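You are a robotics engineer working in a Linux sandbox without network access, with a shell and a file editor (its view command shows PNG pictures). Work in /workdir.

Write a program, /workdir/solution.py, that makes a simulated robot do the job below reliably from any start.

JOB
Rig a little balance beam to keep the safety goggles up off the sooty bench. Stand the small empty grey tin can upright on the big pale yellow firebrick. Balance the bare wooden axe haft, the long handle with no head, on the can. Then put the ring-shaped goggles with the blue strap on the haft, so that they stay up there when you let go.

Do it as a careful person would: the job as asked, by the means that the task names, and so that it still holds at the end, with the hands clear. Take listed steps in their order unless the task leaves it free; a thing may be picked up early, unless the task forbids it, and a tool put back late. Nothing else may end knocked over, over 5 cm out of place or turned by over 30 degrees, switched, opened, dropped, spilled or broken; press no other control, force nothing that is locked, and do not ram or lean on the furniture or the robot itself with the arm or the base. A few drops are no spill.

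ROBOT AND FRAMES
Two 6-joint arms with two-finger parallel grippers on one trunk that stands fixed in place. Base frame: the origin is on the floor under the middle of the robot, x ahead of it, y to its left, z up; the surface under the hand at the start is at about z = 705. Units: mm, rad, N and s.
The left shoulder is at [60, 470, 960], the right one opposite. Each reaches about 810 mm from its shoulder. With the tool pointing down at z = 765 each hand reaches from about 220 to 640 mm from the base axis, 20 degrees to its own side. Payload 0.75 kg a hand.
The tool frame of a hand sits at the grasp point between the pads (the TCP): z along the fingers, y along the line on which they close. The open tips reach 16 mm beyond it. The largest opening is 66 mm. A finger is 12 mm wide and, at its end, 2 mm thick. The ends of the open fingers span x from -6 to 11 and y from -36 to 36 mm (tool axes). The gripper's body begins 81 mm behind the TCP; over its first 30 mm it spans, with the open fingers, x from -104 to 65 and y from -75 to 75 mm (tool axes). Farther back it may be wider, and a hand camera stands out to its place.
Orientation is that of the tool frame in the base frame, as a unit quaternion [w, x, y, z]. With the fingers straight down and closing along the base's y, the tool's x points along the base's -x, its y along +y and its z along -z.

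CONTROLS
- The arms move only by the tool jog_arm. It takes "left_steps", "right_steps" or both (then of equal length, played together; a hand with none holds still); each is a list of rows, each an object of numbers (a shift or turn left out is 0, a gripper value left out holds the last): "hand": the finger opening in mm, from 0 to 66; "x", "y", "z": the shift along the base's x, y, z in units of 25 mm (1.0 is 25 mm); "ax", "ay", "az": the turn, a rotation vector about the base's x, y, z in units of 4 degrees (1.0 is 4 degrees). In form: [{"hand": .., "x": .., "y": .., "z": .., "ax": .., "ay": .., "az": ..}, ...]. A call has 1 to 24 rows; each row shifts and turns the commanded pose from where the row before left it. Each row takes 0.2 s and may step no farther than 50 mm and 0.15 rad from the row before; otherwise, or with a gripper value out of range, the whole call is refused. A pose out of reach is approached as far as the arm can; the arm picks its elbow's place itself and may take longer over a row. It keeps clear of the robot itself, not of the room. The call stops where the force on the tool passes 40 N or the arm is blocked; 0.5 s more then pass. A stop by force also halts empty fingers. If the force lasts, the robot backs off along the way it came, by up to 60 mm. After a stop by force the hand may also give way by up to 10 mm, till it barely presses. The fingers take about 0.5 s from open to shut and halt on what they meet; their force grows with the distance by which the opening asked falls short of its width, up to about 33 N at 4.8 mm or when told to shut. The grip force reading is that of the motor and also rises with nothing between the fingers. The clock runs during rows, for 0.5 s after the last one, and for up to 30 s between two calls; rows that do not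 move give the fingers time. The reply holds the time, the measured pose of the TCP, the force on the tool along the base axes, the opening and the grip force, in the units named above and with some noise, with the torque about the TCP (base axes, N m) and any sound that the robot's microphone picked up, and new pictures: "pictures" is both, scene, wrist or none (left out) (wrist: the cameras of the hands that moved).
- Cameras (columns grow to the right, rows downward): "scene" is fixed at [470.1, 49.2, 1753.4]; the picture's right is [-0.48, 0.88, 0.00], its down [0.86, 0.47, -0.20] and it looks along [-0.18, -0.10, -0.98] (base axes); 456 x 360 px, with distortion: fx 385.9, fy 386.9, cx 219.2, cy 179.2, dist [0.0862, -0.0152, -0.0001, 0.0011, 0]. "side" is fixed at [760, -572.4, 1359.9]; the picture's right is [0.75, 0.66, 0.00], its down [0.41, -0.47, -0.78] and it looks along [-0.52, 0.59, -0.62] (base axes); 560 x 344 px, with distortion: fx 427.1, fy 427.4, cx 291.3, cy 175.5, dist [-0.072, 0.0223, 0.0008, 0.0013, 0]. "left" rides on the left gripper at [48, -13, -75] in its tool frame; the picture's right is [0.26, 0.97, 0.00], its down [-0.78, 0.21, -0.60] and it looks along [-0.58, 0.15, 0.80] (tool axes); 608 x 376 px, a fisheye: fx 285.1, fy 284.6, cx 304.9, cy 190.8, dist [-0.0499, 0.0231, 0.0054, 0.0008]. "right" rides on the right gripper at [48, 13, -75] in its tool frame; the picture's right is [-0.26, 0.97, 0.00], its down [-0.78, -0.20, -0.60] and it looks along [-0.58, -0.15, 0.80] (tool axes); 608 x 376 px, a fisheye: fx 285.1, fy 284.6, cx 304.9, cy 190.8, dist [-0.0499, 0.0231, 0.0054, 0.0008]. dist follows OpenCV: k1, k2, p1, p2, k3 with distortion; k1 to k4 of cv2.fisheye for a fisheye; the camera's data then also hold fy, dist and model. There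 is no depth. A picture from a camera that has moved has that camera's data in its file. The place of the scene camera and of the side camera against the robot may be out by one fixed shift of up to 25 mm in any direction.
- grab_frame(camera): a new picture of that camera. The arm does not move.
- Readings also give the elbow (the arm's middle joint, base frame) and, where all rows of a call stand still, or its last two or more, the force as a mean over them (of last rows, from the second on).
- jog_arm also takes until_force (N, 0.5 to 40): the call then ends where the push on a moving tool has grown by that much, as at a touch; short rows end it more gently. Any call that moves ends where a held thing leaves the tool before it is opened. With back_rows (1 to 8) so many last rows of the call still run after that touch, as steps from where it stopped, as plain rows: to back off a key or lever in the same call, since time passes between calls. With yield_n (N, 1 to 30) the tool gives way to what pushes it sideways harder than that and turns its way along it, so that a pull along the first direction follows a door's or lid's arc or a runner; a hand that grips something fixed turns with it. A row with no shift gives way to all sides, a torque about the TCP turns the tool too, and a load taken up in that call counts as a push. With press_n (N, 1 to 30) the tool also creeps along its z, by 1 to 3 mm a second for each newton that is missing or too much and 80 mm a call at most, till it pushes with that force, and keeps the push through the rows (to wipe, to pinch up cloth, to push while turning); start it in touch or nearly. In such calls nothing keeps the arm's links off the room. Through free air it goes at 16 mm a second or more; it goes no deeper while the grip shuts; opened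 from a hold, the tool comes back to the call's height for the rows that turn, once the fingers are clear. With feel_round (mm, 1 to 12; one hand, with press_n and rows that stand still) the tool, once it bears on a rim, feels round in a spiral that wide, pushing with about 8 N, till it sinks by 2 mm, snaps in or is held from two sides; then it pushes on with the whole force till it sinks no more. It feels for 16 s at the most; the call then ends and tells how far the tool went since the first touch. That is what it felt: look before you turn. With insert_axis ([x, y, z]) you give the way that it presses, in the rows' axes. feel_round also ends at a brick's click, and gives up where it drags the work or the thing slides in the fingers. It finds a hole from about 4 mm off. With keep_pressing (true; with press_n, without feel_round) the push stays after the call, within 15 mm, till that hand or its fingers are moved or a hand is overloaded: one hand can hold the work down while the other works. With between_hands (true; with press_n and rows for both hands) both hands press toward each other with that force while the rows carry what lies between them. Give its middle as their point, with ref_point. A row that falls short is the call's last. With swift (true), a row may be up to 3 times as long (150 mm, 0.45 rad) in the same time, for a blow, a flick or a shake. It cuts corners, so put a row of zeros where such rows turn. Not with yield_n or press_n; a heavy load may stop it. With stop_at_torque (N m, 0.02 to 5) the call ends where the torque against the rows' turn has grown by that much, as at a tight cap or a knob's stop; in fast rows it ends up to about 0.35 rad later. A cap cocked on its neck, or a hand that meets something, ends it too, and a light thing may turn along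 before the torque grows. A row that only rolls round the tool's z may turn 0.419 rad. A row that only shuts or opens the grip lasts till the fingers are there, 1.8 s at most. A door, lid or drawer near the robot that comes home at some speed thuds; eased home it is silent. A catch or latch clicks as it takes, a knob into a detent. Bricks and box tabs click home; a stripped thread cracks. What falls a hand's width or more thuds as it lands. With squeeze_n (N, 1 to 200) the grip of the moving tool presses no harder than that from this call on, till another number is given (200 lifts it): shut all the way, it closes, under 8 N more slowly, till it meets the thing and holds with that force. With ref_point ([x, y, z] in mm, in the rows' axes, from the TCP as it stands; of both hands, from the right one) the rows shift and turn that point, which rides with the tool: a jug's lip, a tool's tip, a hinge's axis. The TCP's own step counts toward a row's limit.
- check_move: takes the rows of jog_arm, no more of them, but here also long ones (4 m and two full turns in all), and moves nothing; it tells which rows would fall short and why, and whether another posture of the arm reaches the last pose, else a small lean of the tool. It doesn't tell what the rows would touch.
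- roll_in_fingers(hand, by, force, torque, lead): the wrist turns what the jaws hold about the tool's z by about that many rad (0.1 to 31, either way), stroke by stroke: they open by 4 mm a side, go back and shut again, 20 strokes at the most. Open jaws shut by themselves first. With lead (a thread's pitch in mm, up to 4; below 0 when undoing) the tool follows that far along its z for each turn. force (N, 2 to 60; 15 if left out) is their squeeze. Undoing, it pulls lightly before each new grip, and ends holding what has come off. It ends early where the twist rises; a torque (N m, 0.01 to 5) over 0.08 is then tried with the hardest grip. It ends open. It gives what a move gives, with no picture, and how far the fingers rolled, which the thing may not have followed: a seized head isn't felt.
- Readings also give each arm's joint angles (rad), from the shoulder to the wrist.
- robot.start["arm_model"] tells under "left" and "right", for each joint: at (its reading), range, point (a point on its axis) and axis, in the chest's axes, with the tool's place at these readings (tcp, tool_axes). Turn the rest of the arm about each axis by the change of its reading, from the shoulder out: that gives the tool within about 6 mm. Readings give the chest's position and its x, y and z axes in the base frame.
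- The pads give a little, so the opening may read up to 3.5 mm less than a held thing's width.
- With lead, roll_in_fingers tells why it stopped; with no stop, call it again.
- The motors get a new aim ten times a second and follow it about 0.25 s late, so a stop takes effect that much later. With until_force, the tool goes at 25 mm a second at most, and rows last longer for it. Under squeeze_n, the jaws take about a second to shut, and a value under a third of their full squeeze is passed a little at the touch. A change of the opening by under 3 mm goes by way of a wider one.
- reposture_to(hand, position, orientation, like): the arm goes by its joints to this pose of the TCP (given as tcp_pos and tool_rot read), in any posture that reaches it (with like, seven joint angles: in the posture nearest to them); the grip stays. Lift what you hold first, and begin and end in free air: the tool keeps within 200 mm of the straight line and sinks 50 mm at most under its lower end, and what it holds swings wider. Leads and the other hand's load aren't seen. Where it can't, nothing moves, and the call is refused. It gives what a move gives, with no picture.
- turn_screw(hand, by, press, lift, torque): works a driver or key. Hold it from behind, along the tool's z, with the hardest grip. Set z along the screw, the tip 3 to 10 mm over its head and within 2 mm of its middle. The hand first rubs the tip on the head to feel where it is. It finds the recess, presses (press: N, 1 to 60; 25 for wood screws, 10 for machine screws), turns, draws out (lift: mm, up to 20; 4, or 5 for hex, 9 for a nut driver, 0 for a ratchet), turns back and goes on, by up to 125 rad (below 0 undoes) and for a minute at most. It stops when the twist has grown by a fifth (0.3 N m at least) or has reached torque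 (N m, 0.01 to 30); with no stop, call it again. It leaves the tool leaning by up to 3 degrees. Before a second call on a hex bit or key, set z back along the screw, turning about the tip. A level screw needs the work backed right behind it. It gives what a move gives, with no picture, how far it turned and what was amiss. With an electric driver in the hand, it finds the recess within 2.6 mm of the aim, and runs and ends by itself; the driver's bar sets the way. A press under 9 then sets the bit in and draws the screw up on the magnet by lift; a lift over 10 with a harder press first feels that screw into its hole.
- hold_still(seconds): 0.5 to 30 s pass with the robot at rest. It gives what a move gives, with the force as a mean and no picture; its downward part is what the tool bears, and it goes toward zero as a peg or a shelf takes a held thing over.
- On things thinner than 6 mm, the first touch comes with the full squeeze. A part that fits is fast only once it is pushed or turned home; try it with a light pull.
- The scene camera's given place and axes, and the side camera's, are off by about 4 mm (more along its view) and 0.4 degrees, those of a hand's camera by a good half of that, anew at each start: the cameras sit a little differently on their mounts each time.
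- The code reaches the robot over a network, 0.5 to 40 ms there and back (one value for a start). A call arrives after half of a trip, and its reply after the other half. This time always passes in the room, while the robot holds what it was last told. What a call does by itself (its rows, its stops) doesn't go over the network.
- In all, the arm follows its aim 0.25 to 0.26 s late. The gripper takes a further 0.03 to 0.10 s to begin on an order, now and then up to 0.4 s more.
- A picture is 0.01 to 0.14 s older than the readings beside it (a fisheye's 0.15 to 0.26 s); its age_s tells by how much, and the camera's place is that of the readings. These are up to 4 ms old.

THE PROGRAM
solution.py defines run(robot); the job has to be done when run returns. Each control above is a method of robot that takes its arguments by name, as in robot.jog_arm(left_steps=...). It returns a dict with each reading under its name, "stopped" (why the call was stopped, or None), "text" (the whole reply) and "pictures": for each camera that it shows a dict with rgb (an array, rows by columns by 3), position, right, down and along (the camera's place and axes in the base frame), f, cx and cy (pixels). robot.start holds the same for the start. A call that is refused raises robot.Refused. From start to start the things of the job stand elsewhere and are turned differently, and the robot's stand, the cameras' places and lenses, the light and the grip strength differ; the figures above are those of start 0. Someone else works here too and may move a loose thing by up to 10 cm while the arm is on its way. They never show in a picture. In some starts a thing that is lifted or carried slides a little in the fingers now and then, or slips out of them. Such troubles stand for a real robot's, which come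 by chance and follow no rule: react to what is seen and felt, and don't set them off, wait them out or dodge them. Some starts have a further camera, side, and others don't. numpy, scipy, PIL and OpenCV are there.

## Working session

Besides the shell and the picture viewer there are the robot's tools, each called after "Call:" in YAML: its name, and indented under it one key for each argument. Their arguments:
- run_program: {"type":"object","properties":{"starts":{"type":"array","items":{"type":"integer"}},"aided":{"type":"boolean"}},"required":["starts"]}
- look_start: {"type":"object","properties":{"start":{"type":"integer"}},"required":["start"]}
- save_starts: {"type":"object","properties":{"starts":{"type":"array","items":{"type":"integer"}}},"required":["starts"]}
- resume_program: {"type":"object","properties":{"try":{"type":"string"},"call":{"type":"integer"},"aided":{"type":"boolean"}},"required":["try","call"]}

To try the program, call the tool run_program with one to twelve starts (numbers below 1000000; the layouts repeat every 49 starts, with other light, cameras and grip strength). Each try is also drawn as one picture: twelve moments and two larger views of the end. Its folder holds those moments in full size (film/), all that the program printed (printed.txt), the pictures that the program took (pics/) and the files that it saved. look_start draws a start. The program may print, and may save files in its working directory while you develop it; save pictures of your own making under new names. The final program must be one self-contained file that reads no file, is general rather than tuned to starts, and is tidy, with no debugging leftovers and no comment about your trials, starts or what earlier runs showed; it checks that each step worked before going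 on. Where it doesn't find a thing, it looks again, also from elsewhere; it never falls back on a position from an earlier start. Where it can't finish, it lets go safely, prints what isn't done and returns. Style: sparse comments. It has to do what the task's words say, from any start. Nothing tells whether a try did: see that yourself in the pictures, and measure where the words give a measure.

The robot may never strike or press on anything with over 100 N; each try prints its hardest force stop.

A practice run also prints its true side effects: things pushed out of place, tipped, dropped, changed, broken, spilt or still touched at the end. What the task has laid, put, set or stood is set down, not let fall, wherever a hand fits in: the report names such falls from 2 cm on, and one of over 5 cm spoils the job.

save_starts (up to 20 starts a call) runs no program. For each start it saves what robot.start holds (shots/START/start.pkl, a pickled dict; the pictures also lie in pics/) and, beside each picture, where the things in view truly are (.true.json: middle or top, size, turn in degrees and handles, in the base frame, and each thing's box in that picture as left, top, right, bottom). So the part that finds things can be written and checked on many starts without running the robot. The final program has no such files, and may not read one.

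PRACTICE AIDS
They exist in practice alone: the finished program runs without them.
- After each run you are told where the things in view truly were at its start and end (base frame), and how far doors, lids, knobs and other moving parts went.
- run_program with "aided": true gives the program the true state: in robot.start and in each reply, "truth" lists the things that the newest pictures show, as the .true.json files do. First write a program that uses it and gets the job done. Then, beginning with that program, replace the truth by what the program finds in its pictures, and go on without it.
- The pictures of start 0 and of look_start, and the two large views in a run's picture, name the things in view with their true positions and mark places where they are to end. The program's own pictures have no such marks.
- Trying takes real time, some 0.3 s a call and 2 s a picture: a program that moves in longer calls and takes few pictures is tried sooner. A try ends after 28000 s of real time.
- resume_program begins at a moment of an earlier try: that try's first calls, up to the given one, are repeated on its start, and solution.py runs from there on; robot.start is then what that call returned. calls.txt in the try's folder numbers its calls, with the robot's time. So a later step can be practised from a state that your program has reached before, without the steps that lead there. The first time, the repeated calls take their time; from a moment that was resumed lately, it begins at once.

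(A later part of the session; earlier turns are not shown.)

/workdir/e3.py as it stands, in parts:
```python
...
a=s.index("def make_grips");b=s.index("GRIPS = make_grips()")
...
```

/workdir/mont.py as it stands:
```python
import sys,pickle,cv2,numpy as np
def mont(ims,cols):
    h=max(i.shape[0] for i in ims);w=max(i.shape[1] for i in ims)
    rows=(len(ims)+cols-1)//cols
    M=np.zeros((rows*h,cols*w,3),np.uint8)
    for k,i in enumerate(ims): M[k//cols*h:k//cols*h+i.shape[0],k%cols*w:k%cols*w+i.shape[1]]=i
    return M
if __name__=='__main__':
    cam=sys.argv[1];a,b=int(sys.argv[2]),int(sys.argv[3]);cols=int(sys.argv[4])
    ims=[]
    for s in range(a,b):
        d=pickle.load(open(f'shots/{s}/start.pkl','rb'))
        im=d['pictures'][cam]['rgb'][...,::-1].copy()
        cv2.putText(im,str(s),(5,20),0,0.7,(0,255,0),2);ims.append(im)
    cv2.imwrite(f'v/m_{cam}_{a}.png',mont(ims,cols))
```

Call:
run_program:
  starts: [112,113,114,115,116,117,118,119,120,121,122,123]

```text
start 112: the program ran to its end; ended at 235 s after 193 calls; force stops 0; side effects: none; picture: runs/035_start112/film.png
truly, at the start (base frame, mm): tin water can middle [512.0, -270.0, 765.0], turned 97.0 degrees; yellow firebrick middle [490.0, -46.0, 737.0], turned -107.0 degrees; hickory axe haft middle [355.0, -262.0, 716.0], turned -92.0 degrees; safety goggles middle [487.0, 278.0, 742.0], turned 64.0 degrees; lid middle [755.0, -310.0, 781.0], turned -90.0 degrees; forge door middle [735.0, -600.0, 887.0], turned to 0.0 degrees (shut 0.0, open 100.0); borax tub middle [755.0, -310.0, 744.0], turned -90.0 degrees; ball-pein hammer middle [650.0, -267.0, 717.0], turned 90.0 degrees; bottom fuller middle [750.0, -200.0, 749.0], turned -90.0 degrees; beeswax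 tin middle [380.0, -620.0, 716.0], turned -90.0 degrees; centre punch middle [635.0, 50.0, 711.0], turned 0.0 degrees; cross-pein hammer middle [665.0, 340.0, 721.0], turned -90.0 degrees; oil tin lid middle [910.0, -335.0, 910.0], turned -90.0 degrees; round hot punch middle [680.0, 15.0, 714.0], turned 0.0 degrees
truly, at the end (base frame, mm): tin water can middle [492.0, -45.0, 829.0], turned 4.0 degrees; yellow firebrick middle [490.0, -46.0, 737.0], turned -107.0 degrees; hickory axe haft middle [494.0, -43.0, 899.0], turned -120.0 degrees; safety goggles middle [485.0, -61.0, 937.0], turned 150.0 degrees; beeswax tin middle [380.0, -620.0, 716.0], turned -90.0 degrees; vice jaw middle [202.0, 740.0, 775.0], slid to 0.0 (shut 0.0, open 80.0); outside callipers middle [428.0, 668.0, 709.0], turned 90.0 degrees; calliper leg middle [450.0, 636.0, 707.0], turned to 0.0 degrees (shut 0.0, open 60.0)
truly, parts that move: forge door turns from 0 (shut) to 100 (open) degrees: 0 at the start, 0 to 0 on the way, 0 at the end; vice jaw slides from 0 (shut) to 80 (open) mm: 0 at the start, 0 to 0 on the way, 0 at the end; calliper leg turns from 0 (shut) to 60 (open) degrees: 0 at the start, 0 to 0 on the way, 0 at the end

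start 113: the program ran to its end; ended at 299 s after 247 calls; force stops 0; side effects: none; picture: runs/035_start113/film.png
truly, at the start (base frame, mm): tin water can middle [570.0, -329.0, 765.0], turned 46.0 degrees; yellow firebrick middle [564.0, -4.0, 737.0], turned 82.0 degrees; hickory axe haft middle [402.0, -228.0, 716.0], turned -95.0 degrees; safety goggles middle [505.0, 332.0, 742.0], turned -36.0 degrees; wax brush middle [422.0, -766.0, 711.0], turned -5.0 degrees; beeswax tin middle [430.0, -670.0, 716.0], turned -90.0 degrees; flux dish middle [420.0, -880.0, 721.0], turned -90.0 degrees
truly, at the end (base frame, mm): tin water can middle [558.0, -31.0, 829.0], turned 115.0 degrees; yellow firebrick middle [564.0, -4.0, 737.0], turned 82.0 degrees; hickory axe haft middle [557.0, -35.0, 899.0], turned -121.0 degrees; safety goggles middle [552.0, -47.0, 937.0], turned 149.0 degrees; vice jaw middle [252.0, 690.0, 775.0], slid to 0.0 (shut 0.0, open 80.0); vice screw bar middle [177.0, 690.0, 751.0], turned to 0.0 degrees (shut 0.0, open 200.0); beeswax tin middle [430.0, -670.0, 716.0], turned -90.0 degrees; outside callipers middle [478.0, 618.0, 709.0], turned 90.0 degrees
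truly, parts that move: vice jaw slides from 0 (shut) to 80 (open) mm: 0 at the start, 0 to 0 on the way, 0 at the end; vice screw bar turns from 0 (shut) to 200 (open) degrees: 0 at the start, 0 to 0 on the way, 0 at the end; calliper leg turns from 0 (shut) to 60 (open) degrees: 0 at the start, 0 to 0 on the way, 0 at the end; forge door turns from 0 (shut) to 100 (open) degrees: 0 at the start, 0 to 0 on the way, 0 at the end
Trouble: goggles moved

start 114: the program ran to its end; ended at 277 s after 210 calls; force stops 0; side effects: none; picture: runs/035_start114/film.png
truly, at the start (base frame, mm): tin water can middle [508.0, -367.0, 765.0], turned -89.0 degrees; yellow firebrick middle [513.0, -18.0, 737.0], turned -77.0 degrees; hickory axe haft middle [325.0, -288.0, 716.0], turned -85.0 degrees; safety goggles middle [364.0, 231.0, 742.0], turned 74.0 degrees; centre punch middle [635.0, 0.0, 711.0], turned 0.0 degrees; cross-pein hammer middle [665.0, 290.0, 721.0], turned -90.0 degrees; round hot punch middle [680.0, -35.0, 714.0], turned 0.0 degrees; beeswax tin middle [380.0, -670.0, 716.0], turned -90.0 degrees
truly, at the end (base frame, mm): tin water can middle [513.0, -18.0, 829.0], turned -14.0 degrees; yellow firebrick middle [513.0, -18.0, 737.0], turned -77.0 degrees; hickory axe haft middle [514.0, -19.0, 899.0], turned 53.0 degrees; safety goggles middle [561.0, 234.0, 727.0], turned 129.0 degrees; vice jaw middle [202.0, 690.0, 775.0], slid to 0.0 (shut 0.0, open 80.0); outside callipers middle [428.0, 619.0, 709.0], turned 90.0 degrees; calliper leg middle [450.0, 586.0, 707.0], turned to 0.0 degrees (shut 0.0, open 60.0); vice screw bar middle [127.0, 690.0, 751.0], turned to 0.0 degrees (shut 0.0, open 200.0); beeswax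 tin middle [380.0, -670.0, 716.0], turned -90.0 degrees
truly, parts that move: vice jaw slides from 0 (shut) to 80 (open) mm: 0 at the start, 0 to 0 on the way, 0 at the end; calliper leg turns from 0 (shut) to 60 (open) degrees: 0 at the start, 0 to 0 on the way, 0 at the end; vice screw bar turns from 0 (shut) to 200 (open) degrees: 0 at the start, 0 to 0 on the way, 0 at the end; forge door turns from 0 (shut) to 100 (open) degrees: 0 at the start, 0 to 0 on the way, 0 at the end
Trouble: goggles slipped out of the fingers
Trouble: no way to take the goggles
Trouble: no way to take the goggles
Trouble: no way to take the goggles
Trouble: no way to take the goggles
Trouble: no way to take the goggles
Trouble: no way to take the goggles
Trouble: no way to take the goggles
Not done: goggles on the haft.

start 115: the program ran to its end; ended at 213 s after 173 calls; force stops 0; side effects: none; picture: runs/035_start115/film.png
truly, at the start (base frame, mm): tin water can middle [510.0, -185.0, 765.0], turned 18.0 degrees; yellow firebrick middle [491.0, 50.0, 737.0], turned -93.0 degrees; hickory axe haft middle [341.0, 127.0, 716.0], turned 85.0 degrees; safety goggles middle [490.0, 289.0, 742.0], turned -86.0 degrees
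truly, at the end (base frame, mm): tin water can middle [490.0, 51.0, 829.0], turned -15.0 degrees; yellow firebrick middle [491.0, 50.0, 737.0], turned -93.0 degrees; hickory axe haft middle [491.0, 52.0, 899.0], turned 135.0 degrees; safety goggles middle [504.0, 42.0, 937.0], turned -134.0 degrees; beeswax tin middle [380.0, -620.0, 716.0], turned -90.0 degrees; vice jaw middle [202.0, 740.0, 775.0], slid to 0.0 (shut 0.0, open 80.0); outside callipers middle [428.0, 668.0, 709.0], turned 90.0 degrees; calliper leg middle [450.0, 636.0, 707.0], turned to 0.0 degrees (shut 0.0, open 60.0)
truly, parts that move: vice jaw slides from 0 (shut) to 80 (open) mm: 0 at the start, 0 to 0 on the way, 0 at the end; calliper leg turns from 0 (shut) to 60 (open) degrees: 0 at the start, 0 to 0 on the way, 0 at the end; forge door turns from 0 (shut) to 100 (open) degrees: 0 at the start, 0 to 0 on the way, 0 at the end

start 116: the program ran to its end; ended at 214 s after 179 calls; force stops 0; side effects: none; picture: runs/035_start116/film.png
truly, at the start (base frame, mm): tin water can middle [516.0, -324.0, 765.0], turned 160.0 degrees; yellow firebrick middle [527.0, -55.0, 737.0], turned 107.0 degrees; hickory axe haft middle [355.0, -228.0, 716.0], turned -85.0 degrees; safety goggles middle [503.0, 270.0, 742.0], turned -105.0 degrees; beeswax tin middle [430.0, -670.0, 716.0], turned -90.0 degrees; ball-pein hammer middle [700.0, -317.0, 717.0], turned 90.0 degrees; centre punch middle [685.0, 0.0, 711.0], turned 0.0 degrees; lid middle [805.0, -360.0, 781.0], turned -90.0 degrees
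truly, at the end (base frame, mm): tin water can middle [526.0, -54.0, 829.0], turned 131.0 degrees; yellow firebrick middle [527.0, -55.0, 737.0], turned 107.0 degrees; hickory axe haft middle [526.0, -56.0, 899.0], turned -120.0 degrees; safety goggles middle [521.0, -71.0, 937.0], turned 151.0 degrees; vice jaw middle [252.0, 690.0, 775.0], slid to 0.0 (shut 0.0, open 80.0); vice screw bar middle [177.0, 690.0, 751.0], turned to 0.0 degrees (shut 0.0, open 200.0); beeswax tin middle [430.0, -670.0, 716.0], turned -90.0 degrees; outside callipers middle [478.0, 618.0, 709.0], turned 90.0 degrees
truly, parts that move: vice jaw slides from 0 (shut) to 80 (open) mm: 0 at the start, 0 to 0 on the way, 0 at the end; vice screw bar turns from 0 (shut) to 200 (open) degrees: 0 at the start, 0 to 0 on the way, 0 at the end; calliper leg turns from 0 (shut) to 60 (open) degrees: 0 at the start, 0 to 0 on the way, 0 at the end; forge door turns from 0 (shut) to 100 (open) degrees: 0 at the start, 0 to 0 on the way, 0 at the end

start 117: the program ran to its end; ended at 351 s after 270 calls; force stops 0; side effects: none; picture: runs/035_start117/film.png
truly, at the start (base frame, mm): tin water can middle [541.0, -321.0, 765.0], turned 149.0 degrees; yellow firebrick middle [561.0, -80.0, 737.0], turned -90.0 degrees; hickory axe haft middle [364.0, -312.0, 716.0], turned -83.0 degrees; safety goggles middle [493.0, 276.0, 742.0], turned 126.0 degrees; ball-pein hammer middle [700.0, -317.0, 717.0], turned 90.0 degrees; lid middle [805.0, -360.0, 781.0], turned -90.0 degrees; bottom fuller middle [800.0, -250.0, 749.0], turned -90.0 degrees; borax tub middle [805.0, -360.0, 744.0], turned -90.0 degrees
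truly, at the end (base frame, mm): tin water can middle [560.0, -52.0, 829.0], turned 83.0 degrees; yellow firebrick middle [561.0, -80.0, 737.0], turned -90.0 degrees; hickory axe haft middle [563.0, -52.0, 899.0], turned -122.0 degrees; safety goggles middle [554.0, -67.0, 937.0], turned 149.0 degrees; vice jaw middle [252.0, 690.0, 775.0], slid to 0.0 (shut 0.0, open 80.0); vice screw bar middle [177.0, 690.0, 751.0], turned to 0.0 degrees (shut 0.0, open 200.0); beeswax tin middle [430.0, -670.0, 716.0], turned -90.0 degrees
truly, parts that move: vice jaw slides from 0 (shut) to 80 (open) mm: 0 at the start, 0 to 0 on the way, 0 at the end; vice screw bar turns from 0 (shut) to 200 (open) degrees: 0 at the start, 0 to 0 on the way, 0 at the end; calliper leg turns from 0 (shut) to 60 (open) degrees: 0 at the start, 0 to 0 on the way, 0 at the end; forge door turns from 0 (shut) to 100 (open) degrees: 0 at the start, 0 to 0 on the way, 0 at the end; bench grinder switch turns from -7 (shut) to 7 (open) degrees: -7 at the start, -7 to -7 on the way, -7 at the end
Trouble: goggles moved

start 118: the program ran to its end; ended at 216 s after 182 calls; force stops 0; side effects: none; picture: runs/035_start118/film.png
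truly, at the start (base frame, mm): tin water can middle [537.0, -200.0, 765.0], turned 52.0 degrees; yellow firebrick middle [546.0, 61.0, 737.0], turned -100.0 degrees; hickory axe haft middle [366.0, -134.0, 716.0], turned -93.0 degrees; safety goggles middle [448.0, 389.0, 742.0], turned 101.0 degrees; centre punch middle [685.0, 100.0, 711.0], turned 0.0 degrees
truly, at the end (base frame, mm): tin water can middle [537.0, 8.0, 829.0], turned 122.0 degrees; yellow firebrick middle [546.0, 61.0, 737.0], turned -100.0 degrees; hickory axe haft middle [539.0, 9.0, 899.0], turned -128.0 degrees; safety goggles middle [528.0, -8.0, 937.0], turned 142.0 degrees; beeswax tin middle [430.0, -570.0, 716.0], turned -90.0 degrees; wax brush middle [422.0, -666.0, 711.0], turned -5.0 degrees; vice jaw middle [252.0, 790.0, 775.0], slid to 0.0 (shut 0.0, open 80.0)
truly, parts that move: vice jaw slides from 0 (shut) to 80 (open) mm: 0 at the start, 0 to 0 on the way, 0 at the end; calliper leg turns from 0 (shut) to 60 (open) degrees: 0 at the start, 0 to 0 on the way, 0 at the end

start 119: the program ran to its end; ended at 235 s after 192 calls; force stops 0; side effects: none; picture: runs/035_start119/film.png
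truly, at the start (base frame, mm): tin water can middle [463.0, -359.0, 765.0], turned 88.0 degrees; yellow firebrick middle [499.0, -78.0, 737.0], turned 95.0 degrees; hickory axe haft middle [331.0, -268.0, 716.0], turned -83.0 degrees; safety goggles middle [428.0, 255.0, 742.0], turned -117.0 degrees; centre punch middle [635.0, 0.0, 711.0], turned 0.0 degrees; round hot punch middle [680.0, -35.0, 714.0], turned 0.0 degrees; cross-pein hammer middle [665.0, 290.0, 721.0], turned -90.0 degrees; ball-pein hammer middle [650.0, -317.0, 717.0], turned 90.0 degrees
truly, at the end (base frame, mm): tin water can middle [500.0, -78.0, 829.0], turned -57.0 degrees; yellow firebrick middle [499.0, -78.0, 737.0], turned 95.0 degrees; hickory axe haft middle [501.0, -78.0, 899.0], turned -121.0 degrees; safety goggles middle [493.0, -96.0, 937.0], turned 150.0 degrees; vice jaw middle [202.0, 690.0, 775.0], slid to 0.0 (shut 0.0, open 80.0); beeswax tin middle [380.0, -670.0, 716.0], turned -90.0 degrees; outside callipers middle [428.0, 619.0, 709.0], turned 90.0 degrees; calliper leg middle [450.0, 586.0, 707.0], turned to 0.0 degrees (shut 0.0, open 60.0); vice screw bar middle [127.0, 690.0, 751.0], turned to 0.0 degrees (shut 0.0, open 200.0)
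truly, parts that move: vice jaw slides from 0 (shut) to 80 (open) mm: 0 at the start, 0 to 0 on the way, 0 at the end; calliper leg turns from 0 (shut) to 60 (open) degrees: 0 at the start, 0 to 0 on the way, 0 at the end; vice screw bar turns from 0 (shut) to 200 (open) degrees: 0 at the start, 0 to 0 on the way, 0 at the end; forge door turns from 0 (shut) to 100 (open) degrees: 0 at the start, 0 to 0 on the way, 0 at the end

start 120: the program ran to its end; ended at 221 s after 186 calls; force stops 0; side effects: none; picture: runs/035_start120/film.png
truly, at the start (base frame, mm): tin water can middle [449.0, -283.0, 765.0], turned 52.0 degrees; yellow firebrick middle [471.0, -4.0, 737.0], turned -109.0 degrees; hickory axe haft middle [332.0, 189.0, 716.0], turned 91.0 degrees; safety goggles middle [489.0, 377.0, 742.0], turned -104.0 degrees
truly, at the end (base frame, mm): tin water can middle [480.0, 23.0, 829.0], turned 87.0 degrees; yellow firebrick middle [471.0, -4.0, 737.0], turned -109.0 degrees; hickory axe haft middle [480.0, 23.0, 899.0], turned 112.0 degrees; safety goggles middle [487.0, 8.0, 937.0], turned -156.0 degrees; beeswax tin middle [380.0, -570.0, 716.0], turned -90.0 degrees; wax brush middle [372.0, -666.0, 711.0], turned -5.0 degrees
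truly, parts that move: vice jaw slides from 0 (shut) to 80 (open) mm: 0 at the start, 0 to 0 on the way, 0 at the end; calliper leg turns from 0 (shut) to 60 (open) degrees: 0 at the start, 0 to 0 on the way, 0 at the end; forge door turns from 0 (shut) to 100 (open) degrees: 0 at the start, 0 to 0 on the way, 0 at the end

start 121: the program ran to its end; ended at 290 s after 224 calls; force stops 0; side effects: none; picture: runs/035_start121/film.png
truly, at the start (base frame, mm): tin water can middle [429.0, -376.0, 765.0], turned -94.0 degrees; yellow firebrick middle [503.0, -95.0, 737.0], turned -102.0 degrees; hickory axe haft middle [337.0, 198.0, 716.0], turned 85.0 degrees; safety goggles middle [499.0, 174.0, 742.0], turned -177.0 degrees; lid middle [755.0, -360.0, 781.0], turned -90.0 degrees; ball-pein hammer middle [650.0, -317.0, 717.0], turned 90.0 degrees; centre punch middle [635.0, 0.0, 711.0], turned 0.0 degrees; bottom fuller middle [750.0, -250.0, 749.0], turned -90.0 degrees; borax tub middle [755.0, -360.0, 744.0], turned -90.0 degrees; cross-pein hammer middle [665.0, 290.0, 721.0], turned -90.0 degrees; forge door middle [735.0, -650.0, 887.0], turned to 0.0 degrees (shut 0.0, open 100.0); beeswax tin middle [380.0, -670.0, 716.0], turned -90.0 degrees; round hot punch middle [680.0, -35.0, 714.0], turned 0.0 degrees
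truly, at the end (base frame, mm): tin water can middle [509.0, -68.0, 829.0], turned -120.0 degrees; yellow firebrick middle [503.0, -95.0, 737.0], turned -102.0 degrees; hickory axe haft middle [509.0, -69.0, 899.0], turned -120.0 degrees; safety goggles middle [503.0, -87.0, 937.0], turned 151.0 degrees; vice jaw middle [202.0, 690.0, 775.0], slid to 0.0 (shut 0.0, open 80.0); beeswax tin middle [380.0, -670.0, 716.0], turned -90.0 degrees; outside callipers middle [428.0, 619.0, 709.0], turned 90.0 degrees; calliper leg middle [450.0, 586.0, 707.0], turned to 0.0 degrees (shut 0.0, open 60.0); vice screw bar middle [127.0, 690.0, 751.0], turned to 0.0 degrees (shut 0.0, open 200.0)
truly, parts that move: forge door turns from 0 (shut) to 100 (open) degrees: 0 at the start, 0 to 0 on the way, 0 at the end; vice jaw slides from 0 (shut) to 80 (open) mm: 0 at the start, 0 to 0 on the way, 0 at the end; calliper leg turns from 0 (shut) to 60 (open) degrees: 0 at the start, 0 to 0 on the way, 0 at the end; vice screw bar turns from 0 (shut) to 200 (open) degrees: 0 at the start, 0 to 0 on the way, 0 at the end

start 122: the program ran to its end; ended at 356 s after 265 calls; force stops 0; side effects: none; picture: runs/035_start122/film.png
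truly, at the start (base frame, mm): tin water can middle [424.0, -246.0, 765.0], turned -22.0 degrees; yellow firebrick middle [500.0, 0.0, 737.0], turned -90.0 degrees; hickory axe haft middle [365.0, 195.0, 716.0], turned 92.0 degrees; safety goggles middle [490.0, 260.0, 742.0], turned 1.0 degrees; centre punch middle [635.0, 50.0, 711.0], turned 0.0 degrees; cross-pein hammer middle [665.0, 340.0, 721.0], turned -90.0 degrees
truly, at the end (base frame, mm): tin water can middle [500.0, 31.0, 829.0], turned -55.0 degrees; yellow firebrick middle [500.0, 0.0, 737.0], turned -90.0 degrees; hickory axe haft middle [502.0, 31.0, 899.0], turned 105.0 degrees; safety goggles middle [508.0, 17.0, 937.0], turned -164.0 degrees; beeswax tin middle [380.0, -620.0, 716.0], turned -90.0 degrees; vice jaw middle [202.0, 740.0, 775.0], slid to 0.0 (shut 0.0, open 80.0); outside callipers middle [428.0, 668.0, 709.0], turned 90.0 degrees
truly, parts that move: vice jaw slides from 0 (shut) to 80 (open) mm: 0 at the start, 0 to 0 on the way, 0 at the end; calliper leg turns from 0 (shut) to 60 (open) degrees: 0 at the start, 0 to 0 on the way, 0 at the end; forge door turns from 0 (shut) to 100 (open) degrees: 0 at the start, 0 to 0 on the way, 0 at the end
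Trouble: can slipped out of the fingers

start 123: the program ran to its end; ended at 217 s after 183 calls; force stops 0; side effects: none; picture: runs/035_start123/film.png
truly, at the start (base frame, mm): tin water can middle [518.0, -127.0, 765.0], turned 13.0 degrees; yellow firebrick middle [503.0, 79.0, 737.0], turned 112.0 degrees; hickory axe haft middle [333.0, -87.0, 716.0], turned -101.0 degrees; safety goggles middle [446.0, 351.0, 742.0], turned 159.0 degrees
truly, at the end (base frame, mm): tin water can middle [505.0, 81.0, 829.0], turned 42.0 degrees; yellow firebrick middle [503.0, 79.0, 737.0], turned 112.0 degrees; hickory axe haft middle [503.0, 82.0, 899.0], turned -59.0 degrees; safety goggles middle [514.0, 67.0, 937.0], turned -149.0 degrees; beeswax tin middle [380.0, -570.0, 716.0], turned -90.0 degrees; wax brush middle [372.0, -666.0, 711.0], turned -5.0 degrees; vice jaw middle [202.0, 790.0, 775.0], slid to 0.0 (shut 0.0, open 80.0)
truly, parts that move: forge door turns from 0 (shut) to 100 (open) degrees: 0 at the start, 0 to 0 on the way, 0 at the end; vice jaw slides from 0 (shut) to 80 (open) mm: 0 at the start, 0 to 0 on the way, 0 at the end; calliper leg turns from 0 (shut) to 60 (open) degrees: 0 at the start, 0 to 0 on the way, 0 at the end
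```

View /workdir/runs/035_start114/film.png

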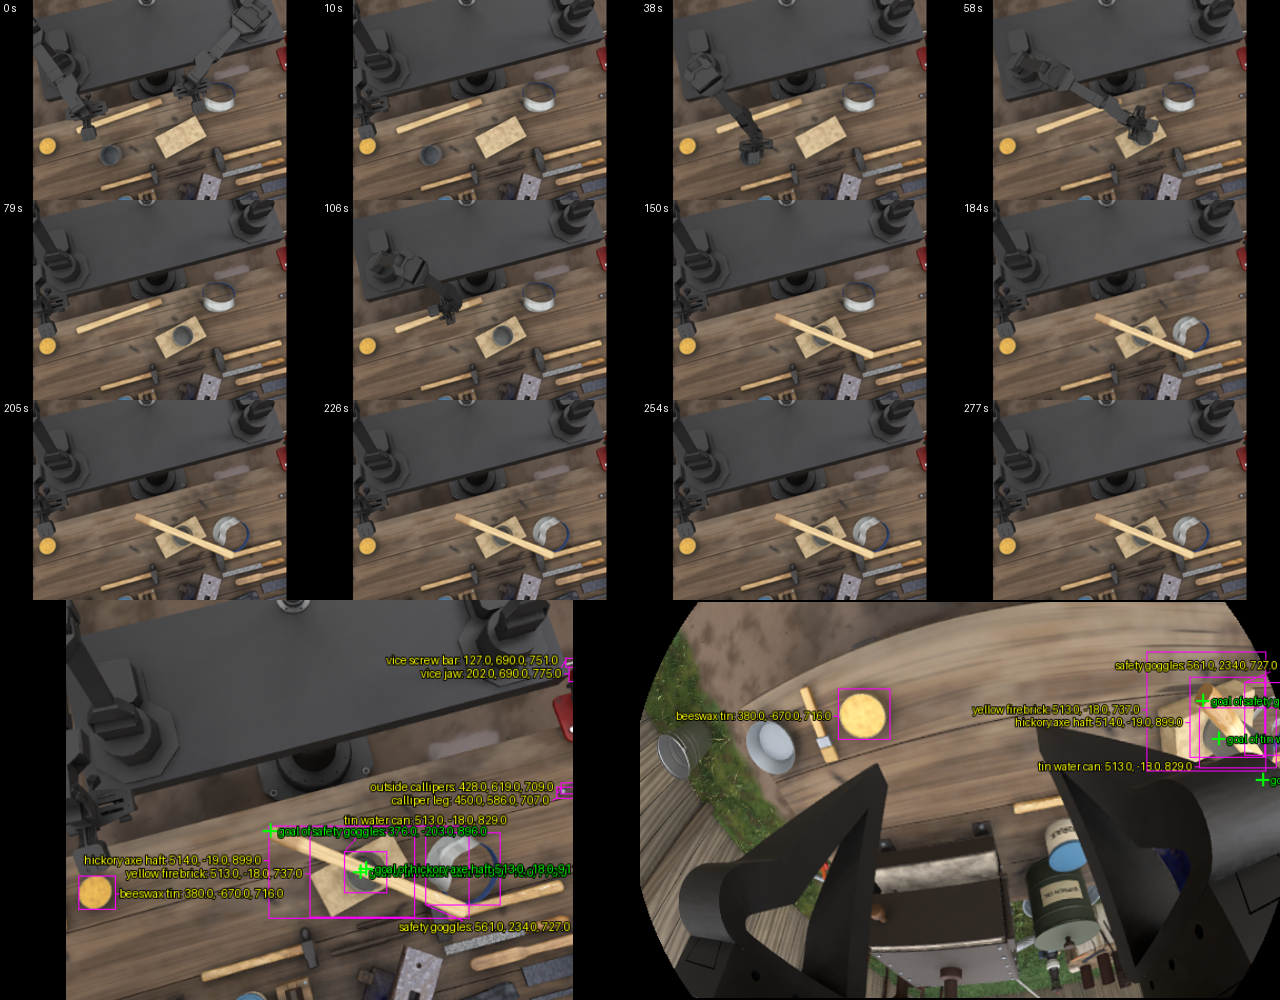

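```bash
cd /workdir && ls runs/035_start114 runs/035_start114/film; sed -n 120,215p runs/035_start114/calls.txt | tr '\n' ';' | cut -c1-2500; ls runs/035_start114/pics | tail -70 | tr '\n' ' '
```

```text
runs/035_start114:
calls.txt
film
film.png
pics
printed.txt
solution.py

runs/035_start114/film:
00_0s.png
01_10s.png
02_38s.png
03_58s.png
04_79s.png
05_106s.png
06_150s.png
07_184s.png
08_205s.png
09_226s.png
10_254s.png
11_277s.png
120 150.0 s grab_frame;121 150.3 s grab_frame;122 150.5 s grab_frame;123 152.3 s jog_arm;124 157.6 s jog_arm;125 157.6 s grab_frame;126 157.9 s grab_frame;127 158.2 s grab_frame;128 160.5 s jog_arm;129 160.5 s grab_frame;130 162.6 s jog_arm;131 163.7 s jog_arm;132 164.8 s jog_arm;133 165.9 s jog_arm;134 166.0 s grab_frame;135 167.4 s jog_arm;136 168.3 s jog_arm;137 169.3 s jog_arm;138 170.2 s jog_arm;139 171.7 s jog_arm;140 171.8 s grab_frame;141 173.9 s jog_arm;142 173.9 s grab_frame;143 174.3 s grab_frame;144 174.6 s grab_frame;145 178.9 s jog_arm;146 184.0 s jog_arm;147 184.0 s grab_frame;148 184.3 s grab_frame;149 184.5 s grab_frame;150 184.8 s grab_frame;151 185.0 s grab_frame;152 185.0 s grab_frame;153 185.1 s grab_frame;154 185.2 s grab_frame;155 203.6 s grab_frame;156 203.9 s grab_frame;157 204.1 s grab_frame;158 204.4 s grab_frame;159 204.8 s grab_frame;160 205.4 s grab_frame;161 206.0 s grab_frame;162 206.4 s grab_frame;163 206.6 s grab_frame;164 206.6 s grab_frame;165 206.7 s grab_frame;166 206.8 s grab_frame;167 222.8 s grab_frame;168 223.3 s grab_frame;169 223.6 s grab_frame;170 224.1 s grab_frame;171 224.5 s grab_frame;172 224.8 s grab_frame;173 225.1 s grab_frame;174 225.6 s grab_frame;175 226.1 s grab_frame;176 226.4 s grab_frame;177 226.7 s grab_frame;178 227.3 s grab_frame;179 227.7 s grab_frame;180 228.4 s grab_frame;181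 228.8 s grab_frame;182 229.2 s grab_frame;183 229.5 s grab_frame;184 229.6 s grab_frame;185 229.7 s grab_frame;186 229.7 s grab_frame;187 248.7 s grab_frame;188 249.2 s grab_frame;189 249.5 s grab_frame;190 250.3 s grab_frame;191 250.7 s grab_frame;192 251.0 s grab_frame;193 251.3 s grab_frame;194 252.0 s grab_frame;195 252.4 s grab_frame;196 252.8 s grab_frame;197 253.1 s grab_frame;198 253.8 s grab_frame;199 254.3 s grab_frame;200 254.8 s grab_frame;201 255.2 s grab_frame;202 255.4 s grab_frame;203 255.7 s grab_frame;204 255.8 s grab_frame;205 255.8 s grab_frame;206 255.9 s grab_frame;207 276.2 s grab_frame;208 276.7 s grab_frame;209 277.1 s grab_frame;210 277.4 s grab_frame;
193_side.json 193_side.png 194_left.json 194_left.png 195_right.json 195_right.png 196_scene.json 196_scene.png 197_side.json 197_side.png 198_left.json 198_left.png 199_right.json 199_right.png 200_scene.json 200_scene.png 201_side.json 201_side.png 202_left.json 202_left.png 203_right.json 203_right.png 204_scene.json 204_scene.png 205_side.json 205_side.png 206_left.json 206_left.png 207_right.json 207_right.png 208_scene.json 208_scene.png 209_side.json 209_side.png 210_left.json 210_left.png 211_right.json 211_right.png 212_scene.json 212_scene.png 213_side.json 213_side.png 214_left.json 214_left.png 215_right.json 215_right.png 216_scene.json 216_scene.png 217_side.json 217_side.png 218_left.json 218_left.png 219_right.json 219_right.png 220_scene.json 220_scene.png 221_side.json 221_side.png 222_left.json 222_left.png 223_right.json 223_right.png 224_scene.json 224_scene.png 225_side.json 225_side.png 226_left.json 226_left.png 227_right.json 227_right.png 
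```

```bash
cd /workdir && ls runs/035_start114/pics | grep png | sed -n 65,90p | tr '\n' ' '; python - <<'EOF'
import cv2,glob
from mont import mont
fs=sorted(glob.glob('runs/035_start114/pics/*.png'))
sel=[f for f in fs if 155<=int(f.split('/')[-1][:3])<=166]
print(sel)
ims=[]
for f in sel[:9]:
    im=cv2.resize(cv2.imread(f),(608,376));cv2.putText(im,f.split('/')[-1],(5,20),0,.6,(0,255,255),2);ims.append(im)
cv2.imwrite('v/a.png',mont(ims,3))
EOF
```

```text
134_scene.png 135_side.png 136_left.png 137_right.png 140_left.png 141_scene.png 142_side.png 144_left.png 149_left.png 156_left.png 158_left.png 159_scene.png 160_side.png 164_scene.png 165_side.png 166_left.png 167_right.png 168_scene.png 169_side.png 170_left.png 171_right.png 172_scene.png 173_side.png 174_left.png 175_right.png 176_scene.png ['runs/035_start114/pics/156_left.png', 'runs/035_start114/pics/158_left.png', 'runs/035_start114/pics/159_scene.png', 'runs/035_start114/pics/160_side.png', 'runs/035_start114/pics/164_scene.png', 'runs/035_start114/pics/165_side.png', 'runs/035_start114/pics/166_left.png']
```

View /workdir/v/a.png

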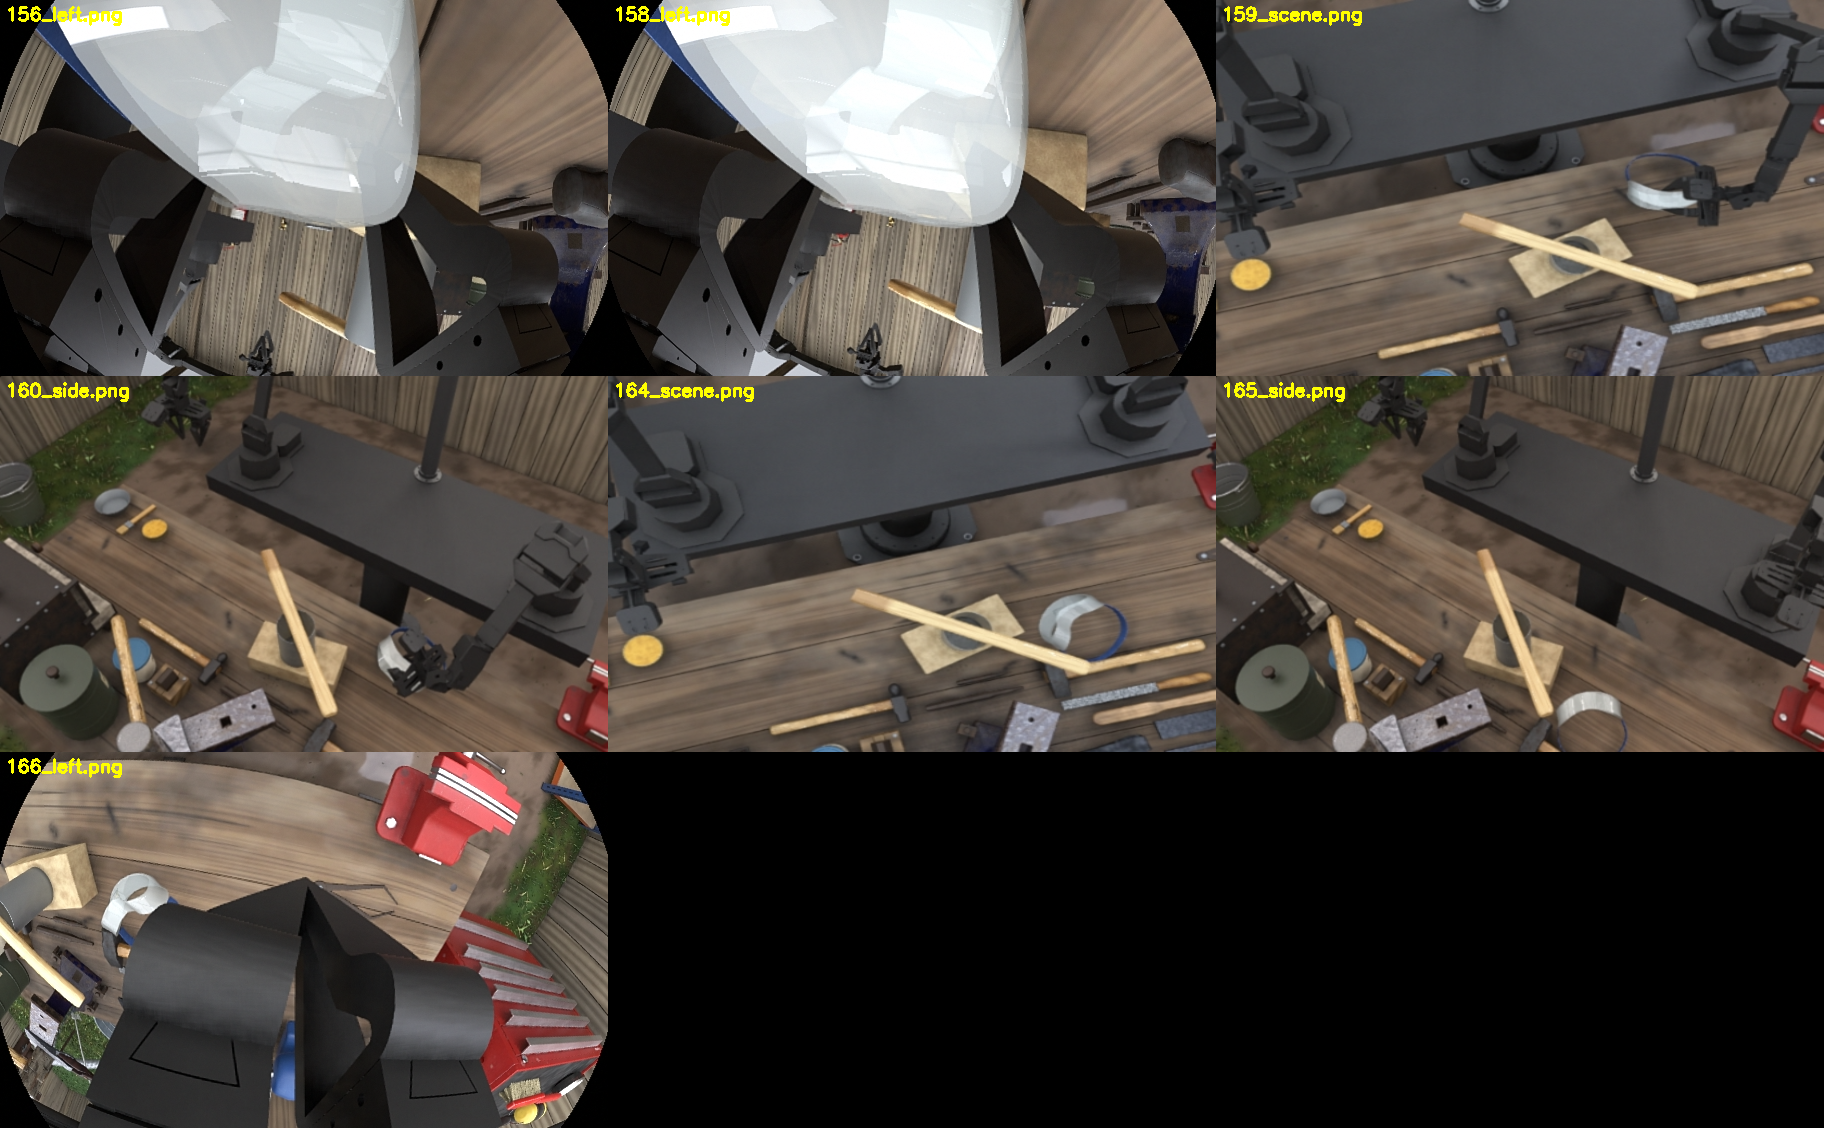

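```bash
cd /workdir && cp core.py safe_035.py; cat mock.py; echo ------; cat t10.py; echo ------; cat dropper.py; ls shots | head -60 | tr '\n' ' '
```

```text
import sys,time,traceback
import core
from core import *
from vis0 import truth,start
key={'brick':'firebrick','can':'can','haft':'haft','goggles':'goggles'}
class Mock:
    class Refused(Exception): pass
    def __init__(s,n):
        s.start=dict(start(n),pictures={});s.arms={k:Arm(k,s.start) for k in SIDES};s.state=dict(s.start);s.rows=0;s.w=3;s.room=99
        s.cmd={k:a.read for k,a in s.arms.items()}
    def jog_arm(s,squeeze_n=None,**k):
        (n,rows),=k.items();side=n[:-6];A=s.arms[side];assert len(rows)<=24
        for r in rows:
            t=np.array([r.get(c,0) for c in('x','y','z','ax','ay','az')])*np.repeat([25,4*DEG],3)
            assert np.linalg.norm(t[:3])<=50 and np.linalg.norm(t[3:])<=.15
            s.cmd[side]=s.cmd[side].nudged(t);A.q,miss=A.solve(s.cmd[side],A.q);s.rows+=1
            if miss>3: print('  out of reach',miss)
            if np.any(A.q<A.limits[:,0]) or np.any(A.q>A.limits[:,1]): print('  limit',side,A.q.round(2))
            if 'hand' in r: s.state[side+'_grip_width']=max(r['hand'],s.w)
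        p=A.chain(A.q)[0];x,y,z,w=Rotation.from_matrix(p.R).as_quat();q=np.zeros(7);q[A.JOINTS]=A.q
        s.state.update({side+'_tcp_pos':p.p,side+'_tool_rot':[w,x,y,z],side+'_joint angles':q,'stopped':None})
        return dict(s.state)
Arm.PLAY=Arm.PLAY*1e-3
def one(n):
    R=Mock(n);T=truth(n);out=[]
    def look(J,*c): return set(THINGS),set()
    def find(J,name): J.world.lose(name);t=T[key[name]];J.world.put(name,level([*t['centre'][:2],BENCH],t['yaw']*DEG),spread(1,1))
    Job.look,Job.find=look,find
    def pu(J,name,pick): R.w=pick.grip.width;out.append(f'|{name[0]} {pick.side[0]} l{np.degrees(np.arccos(-pick.grip.pose.R[2,2])):.0f} o{pick.grip.opening}');return PU(J,name,pick)
    Job.pick_up=pu
    def ro(J,side,a,b):
        r=RO(J,side,a,b);out.append(f'{r[0]:.0f}/{len(r[1])}' if r[0]<0 else f'{len(r[1])}');return r
    Rig.route=ro
    def wa(J,busy):
        r=WA(J,busy);h=J.world.hand(r[0]);out.append(f'W{len(r)} {np.linalg.norm((h.p-J.world.pose("haft").p)[:2]):.0f}');return r
    Job.watch=wa
    t=time.time();core.run(R);print(n,*out,f'rows {R.rows} {time.time()-t:.0f}s',flush=True)
PU,RO,WA=Job.pick_up,Rig.route,Job.watch
if __name__=='__main__':
    for s in (range(int(sys.argv[1]),int(sys.argv[2])) if len(sys.argv)==3 else map(int,sys.argv[1].split(','))): one(s)
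------
import sys,time
from core import *
from vis0 import truth,start
key={'brick':'firebrick','can':'can','haft':'haft','goggles':'goggles'}
class R: pass
def rig_for(s):
    r=R();r.start=dict(start(s),pictures={});rig=Rig(r);T=truth(s)
    for n in THINGS:
        t=T[key[n]];rig.world.put(n,level([*t['centre'][:2],BENCH],t['yaw']*DEG),spread(1,1))
    return rig
if __name__=='__main__':
  for s in (range(int(sys.argv[1]),int(sys.argv[2])) if len(sys.argv)==3 else map(int,sys.argv[1].split(','))):
    rig=rig_for(s);t0=time.time();poses=rig.obstacles();o=f'{s:2d}';todo=THINGS[1:]
    for _ in range(6):
        if not todo: break
        P=Planner(rig.arms);pl=P.best(todo[0],poses);n=pl.name
        g=goal_on(n,poses,pl.choice);k=pl.pick;grip=k.grip;lean=np.degrees(np.arccos(-grip.pose.R[2,2]))
        put,sp=P.put(n,k.side,grip.pose,g);A=rig.arms[k.side]
        if isinstance(pl.choice,Pose): c=f'ASIDE{g.p[:2].astype(int)}{np.degrees(g.yaw()):.0f}'
        else: c=f'{pl.choice if n=="can" else np.degrees(pl.choice):3.0f}';todo=todo[1:]
        o+=f'|{n[0]} {k.side[0]} {c} l{lean:2.0f} o{grip.opening} c{pl.cost:.0f} rm {A.room(spun(poses[n],k.spin)@grip.pose):3.0f} {A.room(spun(g,sp)@grip.pose):3.0f}'
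        poses[n]=g
    print(o,f'{time.time()-t0:.0f}s',flush=True)
------
import sys; sys.path.insert(0,'/workdir')
import traceback,numpy as np
import core, dev
class Stop(BaseException): pass
def make(choose,halt=True,count=4,span=(0.15,0.9)):
  def run(robot):
    sys.stdout=open('out.txt','w')
    robot=dev.Logger(robot);dev.instrument(core,robot)
    seed=int(abs(robot.start['left_tcp_pos'][0])*10+abs(robot.start['right_tcp_pos'][1])*1000);rng=np.random.default_rng(seed)
    what=choose(rng);st=dict(left=count,armed=False)
    carry,jog=core.Job.carry,core.Rig.jog
    def carry2(J,name,side,choice):
        st['armed']=name==what and st['left']>0
        try: return carry(J,name,side,choice)
        finally: st['armed']=False
    def jog2(J,side,rows,**k):
        if st['armed'] and len(rows)>10:
            st['armed']=False;st['left']-=1;j=max(1,int(len(rows)*rng.uniform(*span))-2);w=min(66,J.arms[side].width+12)
            rows=rows[:j]+[dict(r,hand=w) for r in rows[j:j+2]]
            for i in range(0,len(rows),24): r=robot.jog_arm(**{side+'_steps':rows[i:i+24]})
            p=r[side+'_tcp_pos'];robot.hold_still(seconds=3);robot.grab_frame(camera='scene');robot.grab_frame(camera='side')
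            T=robot.truth;print('DROP',len(robot.log)-1,what,np.int32(p),*[f"{n[0]}{np.int32(T[n]['centre'])}t{T[n]['tilt']}" for n in core.THINGS[1:] if n==what or T[n]['centre'][2]>800 or T[n]['tilt']>20])
            bad=any(T[n]['tilt']>45 and n!='haft' or T[n]['centre'][2]<700 for n in core.THINGS[1:])
            if halt and bad: robot.jog_arm(**{side+'_steps':[{'hand':0},{}]});raise Stop
            return jog(J,side,[{'hand':0},{},{}])
        return jog(J,side,rows,**k)
    core.Job.carry,core.Rig.jog=carry2,jog2
    if halt:
        step=core.Job.do_step
        def step2(J,name):
            if not st['left'] or core.THINGS.index(name)>core.THINGS.index(what): raise Stop
            return step(J,name)
        core.Job.do_step=step2
    try: core.run(robot)
    except Stop: pass
    except Exception: print(traceback.format_exc())
    finally:
        robot.save();sys.stdout.close();sys.stdout=sys.__stdout__;print(''.join(l for l in open('out.txt') if l.startswith(('Not','DROP','Trace')) or l.startswith('Trouble') and 'slipped' not in l)[-700:])
  return run
0 1 10 11 12 13 14 15 16 17 18 19 2 20 21 22 23 24 25 26 27 28 29 3 30 31 32 33 34 35 36 37 38 39 4 40 41 42 43 44 45 46 47 48 49 5 50 51 52 53 54 55 56 57 58 59 6 7 8 9 
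```

```bash
cd /workdir && grep -h "^DROP" runs/*/out.txt | cut -c1-140 | awk '{print}' | head -70; grep -h "^SEARCH" runs/0[1-3]*/out.txt | grep goggles | grep -E "\], ([3-9][0-9]|1[0-9][0-9])\)" | cut -c1-170 | head
```

```text
DROP 48 can [402 -78 902] c[ 364 -179  750]t90
DROP 49 can [ 482 -202  913] c[ 514 -185  829]t0
DROP 85 can [ 481 -164  908] c[ 502 -141  829]t0
DROP 44 can [ 538 -117  926] c[ 561 -156  765]t0
DROP 84 can [541 -11 924] c[561 -60 829]t0
DROP 57 can [ 620 -350  913] c[ 611 -260  750]t90
DROP 52 can [480 -96 911] c[ 511 -311  750]t90
DROP 137 goggles [380 327 948] c[554  21 829]t0 h[555  22 899]t5 g[429 240 742]t1
DROP 174 goggles [ 501  155 1004] c[554  20 829]t0 h[555  22 899]t5 g[-790 1017   37]t1
DROP 133 goggles [ 390  257 1014] c[464 -43 829]t0 h[461 -44 899]t5 g[462 221 742]t1
DROP 169 goggles [ 394  229 1015] c[464 -43 829]t0 h[461 -44 899]t5 g[636 410 736]t171
DROP 130 goggles [ 548   77 1004] c[516 -13 829]t0 h[515 -15 899]t5 g[331 258 723]t153
DROP 132 goggles [495 263 948] c[468  74 829]t0 h[467  74 899]t5 g[533 314 742]t1
DROP 174 goggles [ 470  171 1017] c[468  74 829]t0 h[467  74 899]t5 g[340 185 783]t89
DROP 91 goggles [450 263 792] c[550 -27 829]t0 g[423 321 742]t1
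DROP 191 goggles [ 566   19 1003] c[550 -27 829]t0 h[548 -28 899]t5 g[509 322 742]t1
DROP 231 goggles [480 241 796] c[550 -27 829]t0 h[548 -28 899]t5 g[457 303 742]t1
DROP 270 goggles [ 511   17 1005] c[550 -27 829]t0 h[552 -29 899]t5 g[436  40 783]t89
SEARCH  15 goggles: False  ([357.0, 560.0, 783.0], 88) 2s
SEARCH  20 goggles: False  ([357.0, 560.0, 783.0], 88) 2s
SEARCH  25 goggles: False  ([357.0, 560.0, 783.0], 88) 3s
SEARCH  30 goggles: False  ([357.0, 560.0, 783.0], 88) 3s
SEARCH  36 goggles: False  ([357.0, 560.0, 783.0], 88) 2s
SEARCH  41 goggles: False  ([357.0, 560.0, 783.0], 88) 2s
SEARCH  46 goggles: False  ([357.0, 560.0, 783.0], 88) 3s
SEARCH  59 goggles: False  ([357.0, 560.0, 783.0], 88) 3s
SEARCH  64 goggles: False  ([357.0, 560.0, 783.0], 88) 3s
SEARCH  69 goggles: False  ([357.0, 560.0, 783.0], 88) 3s
```

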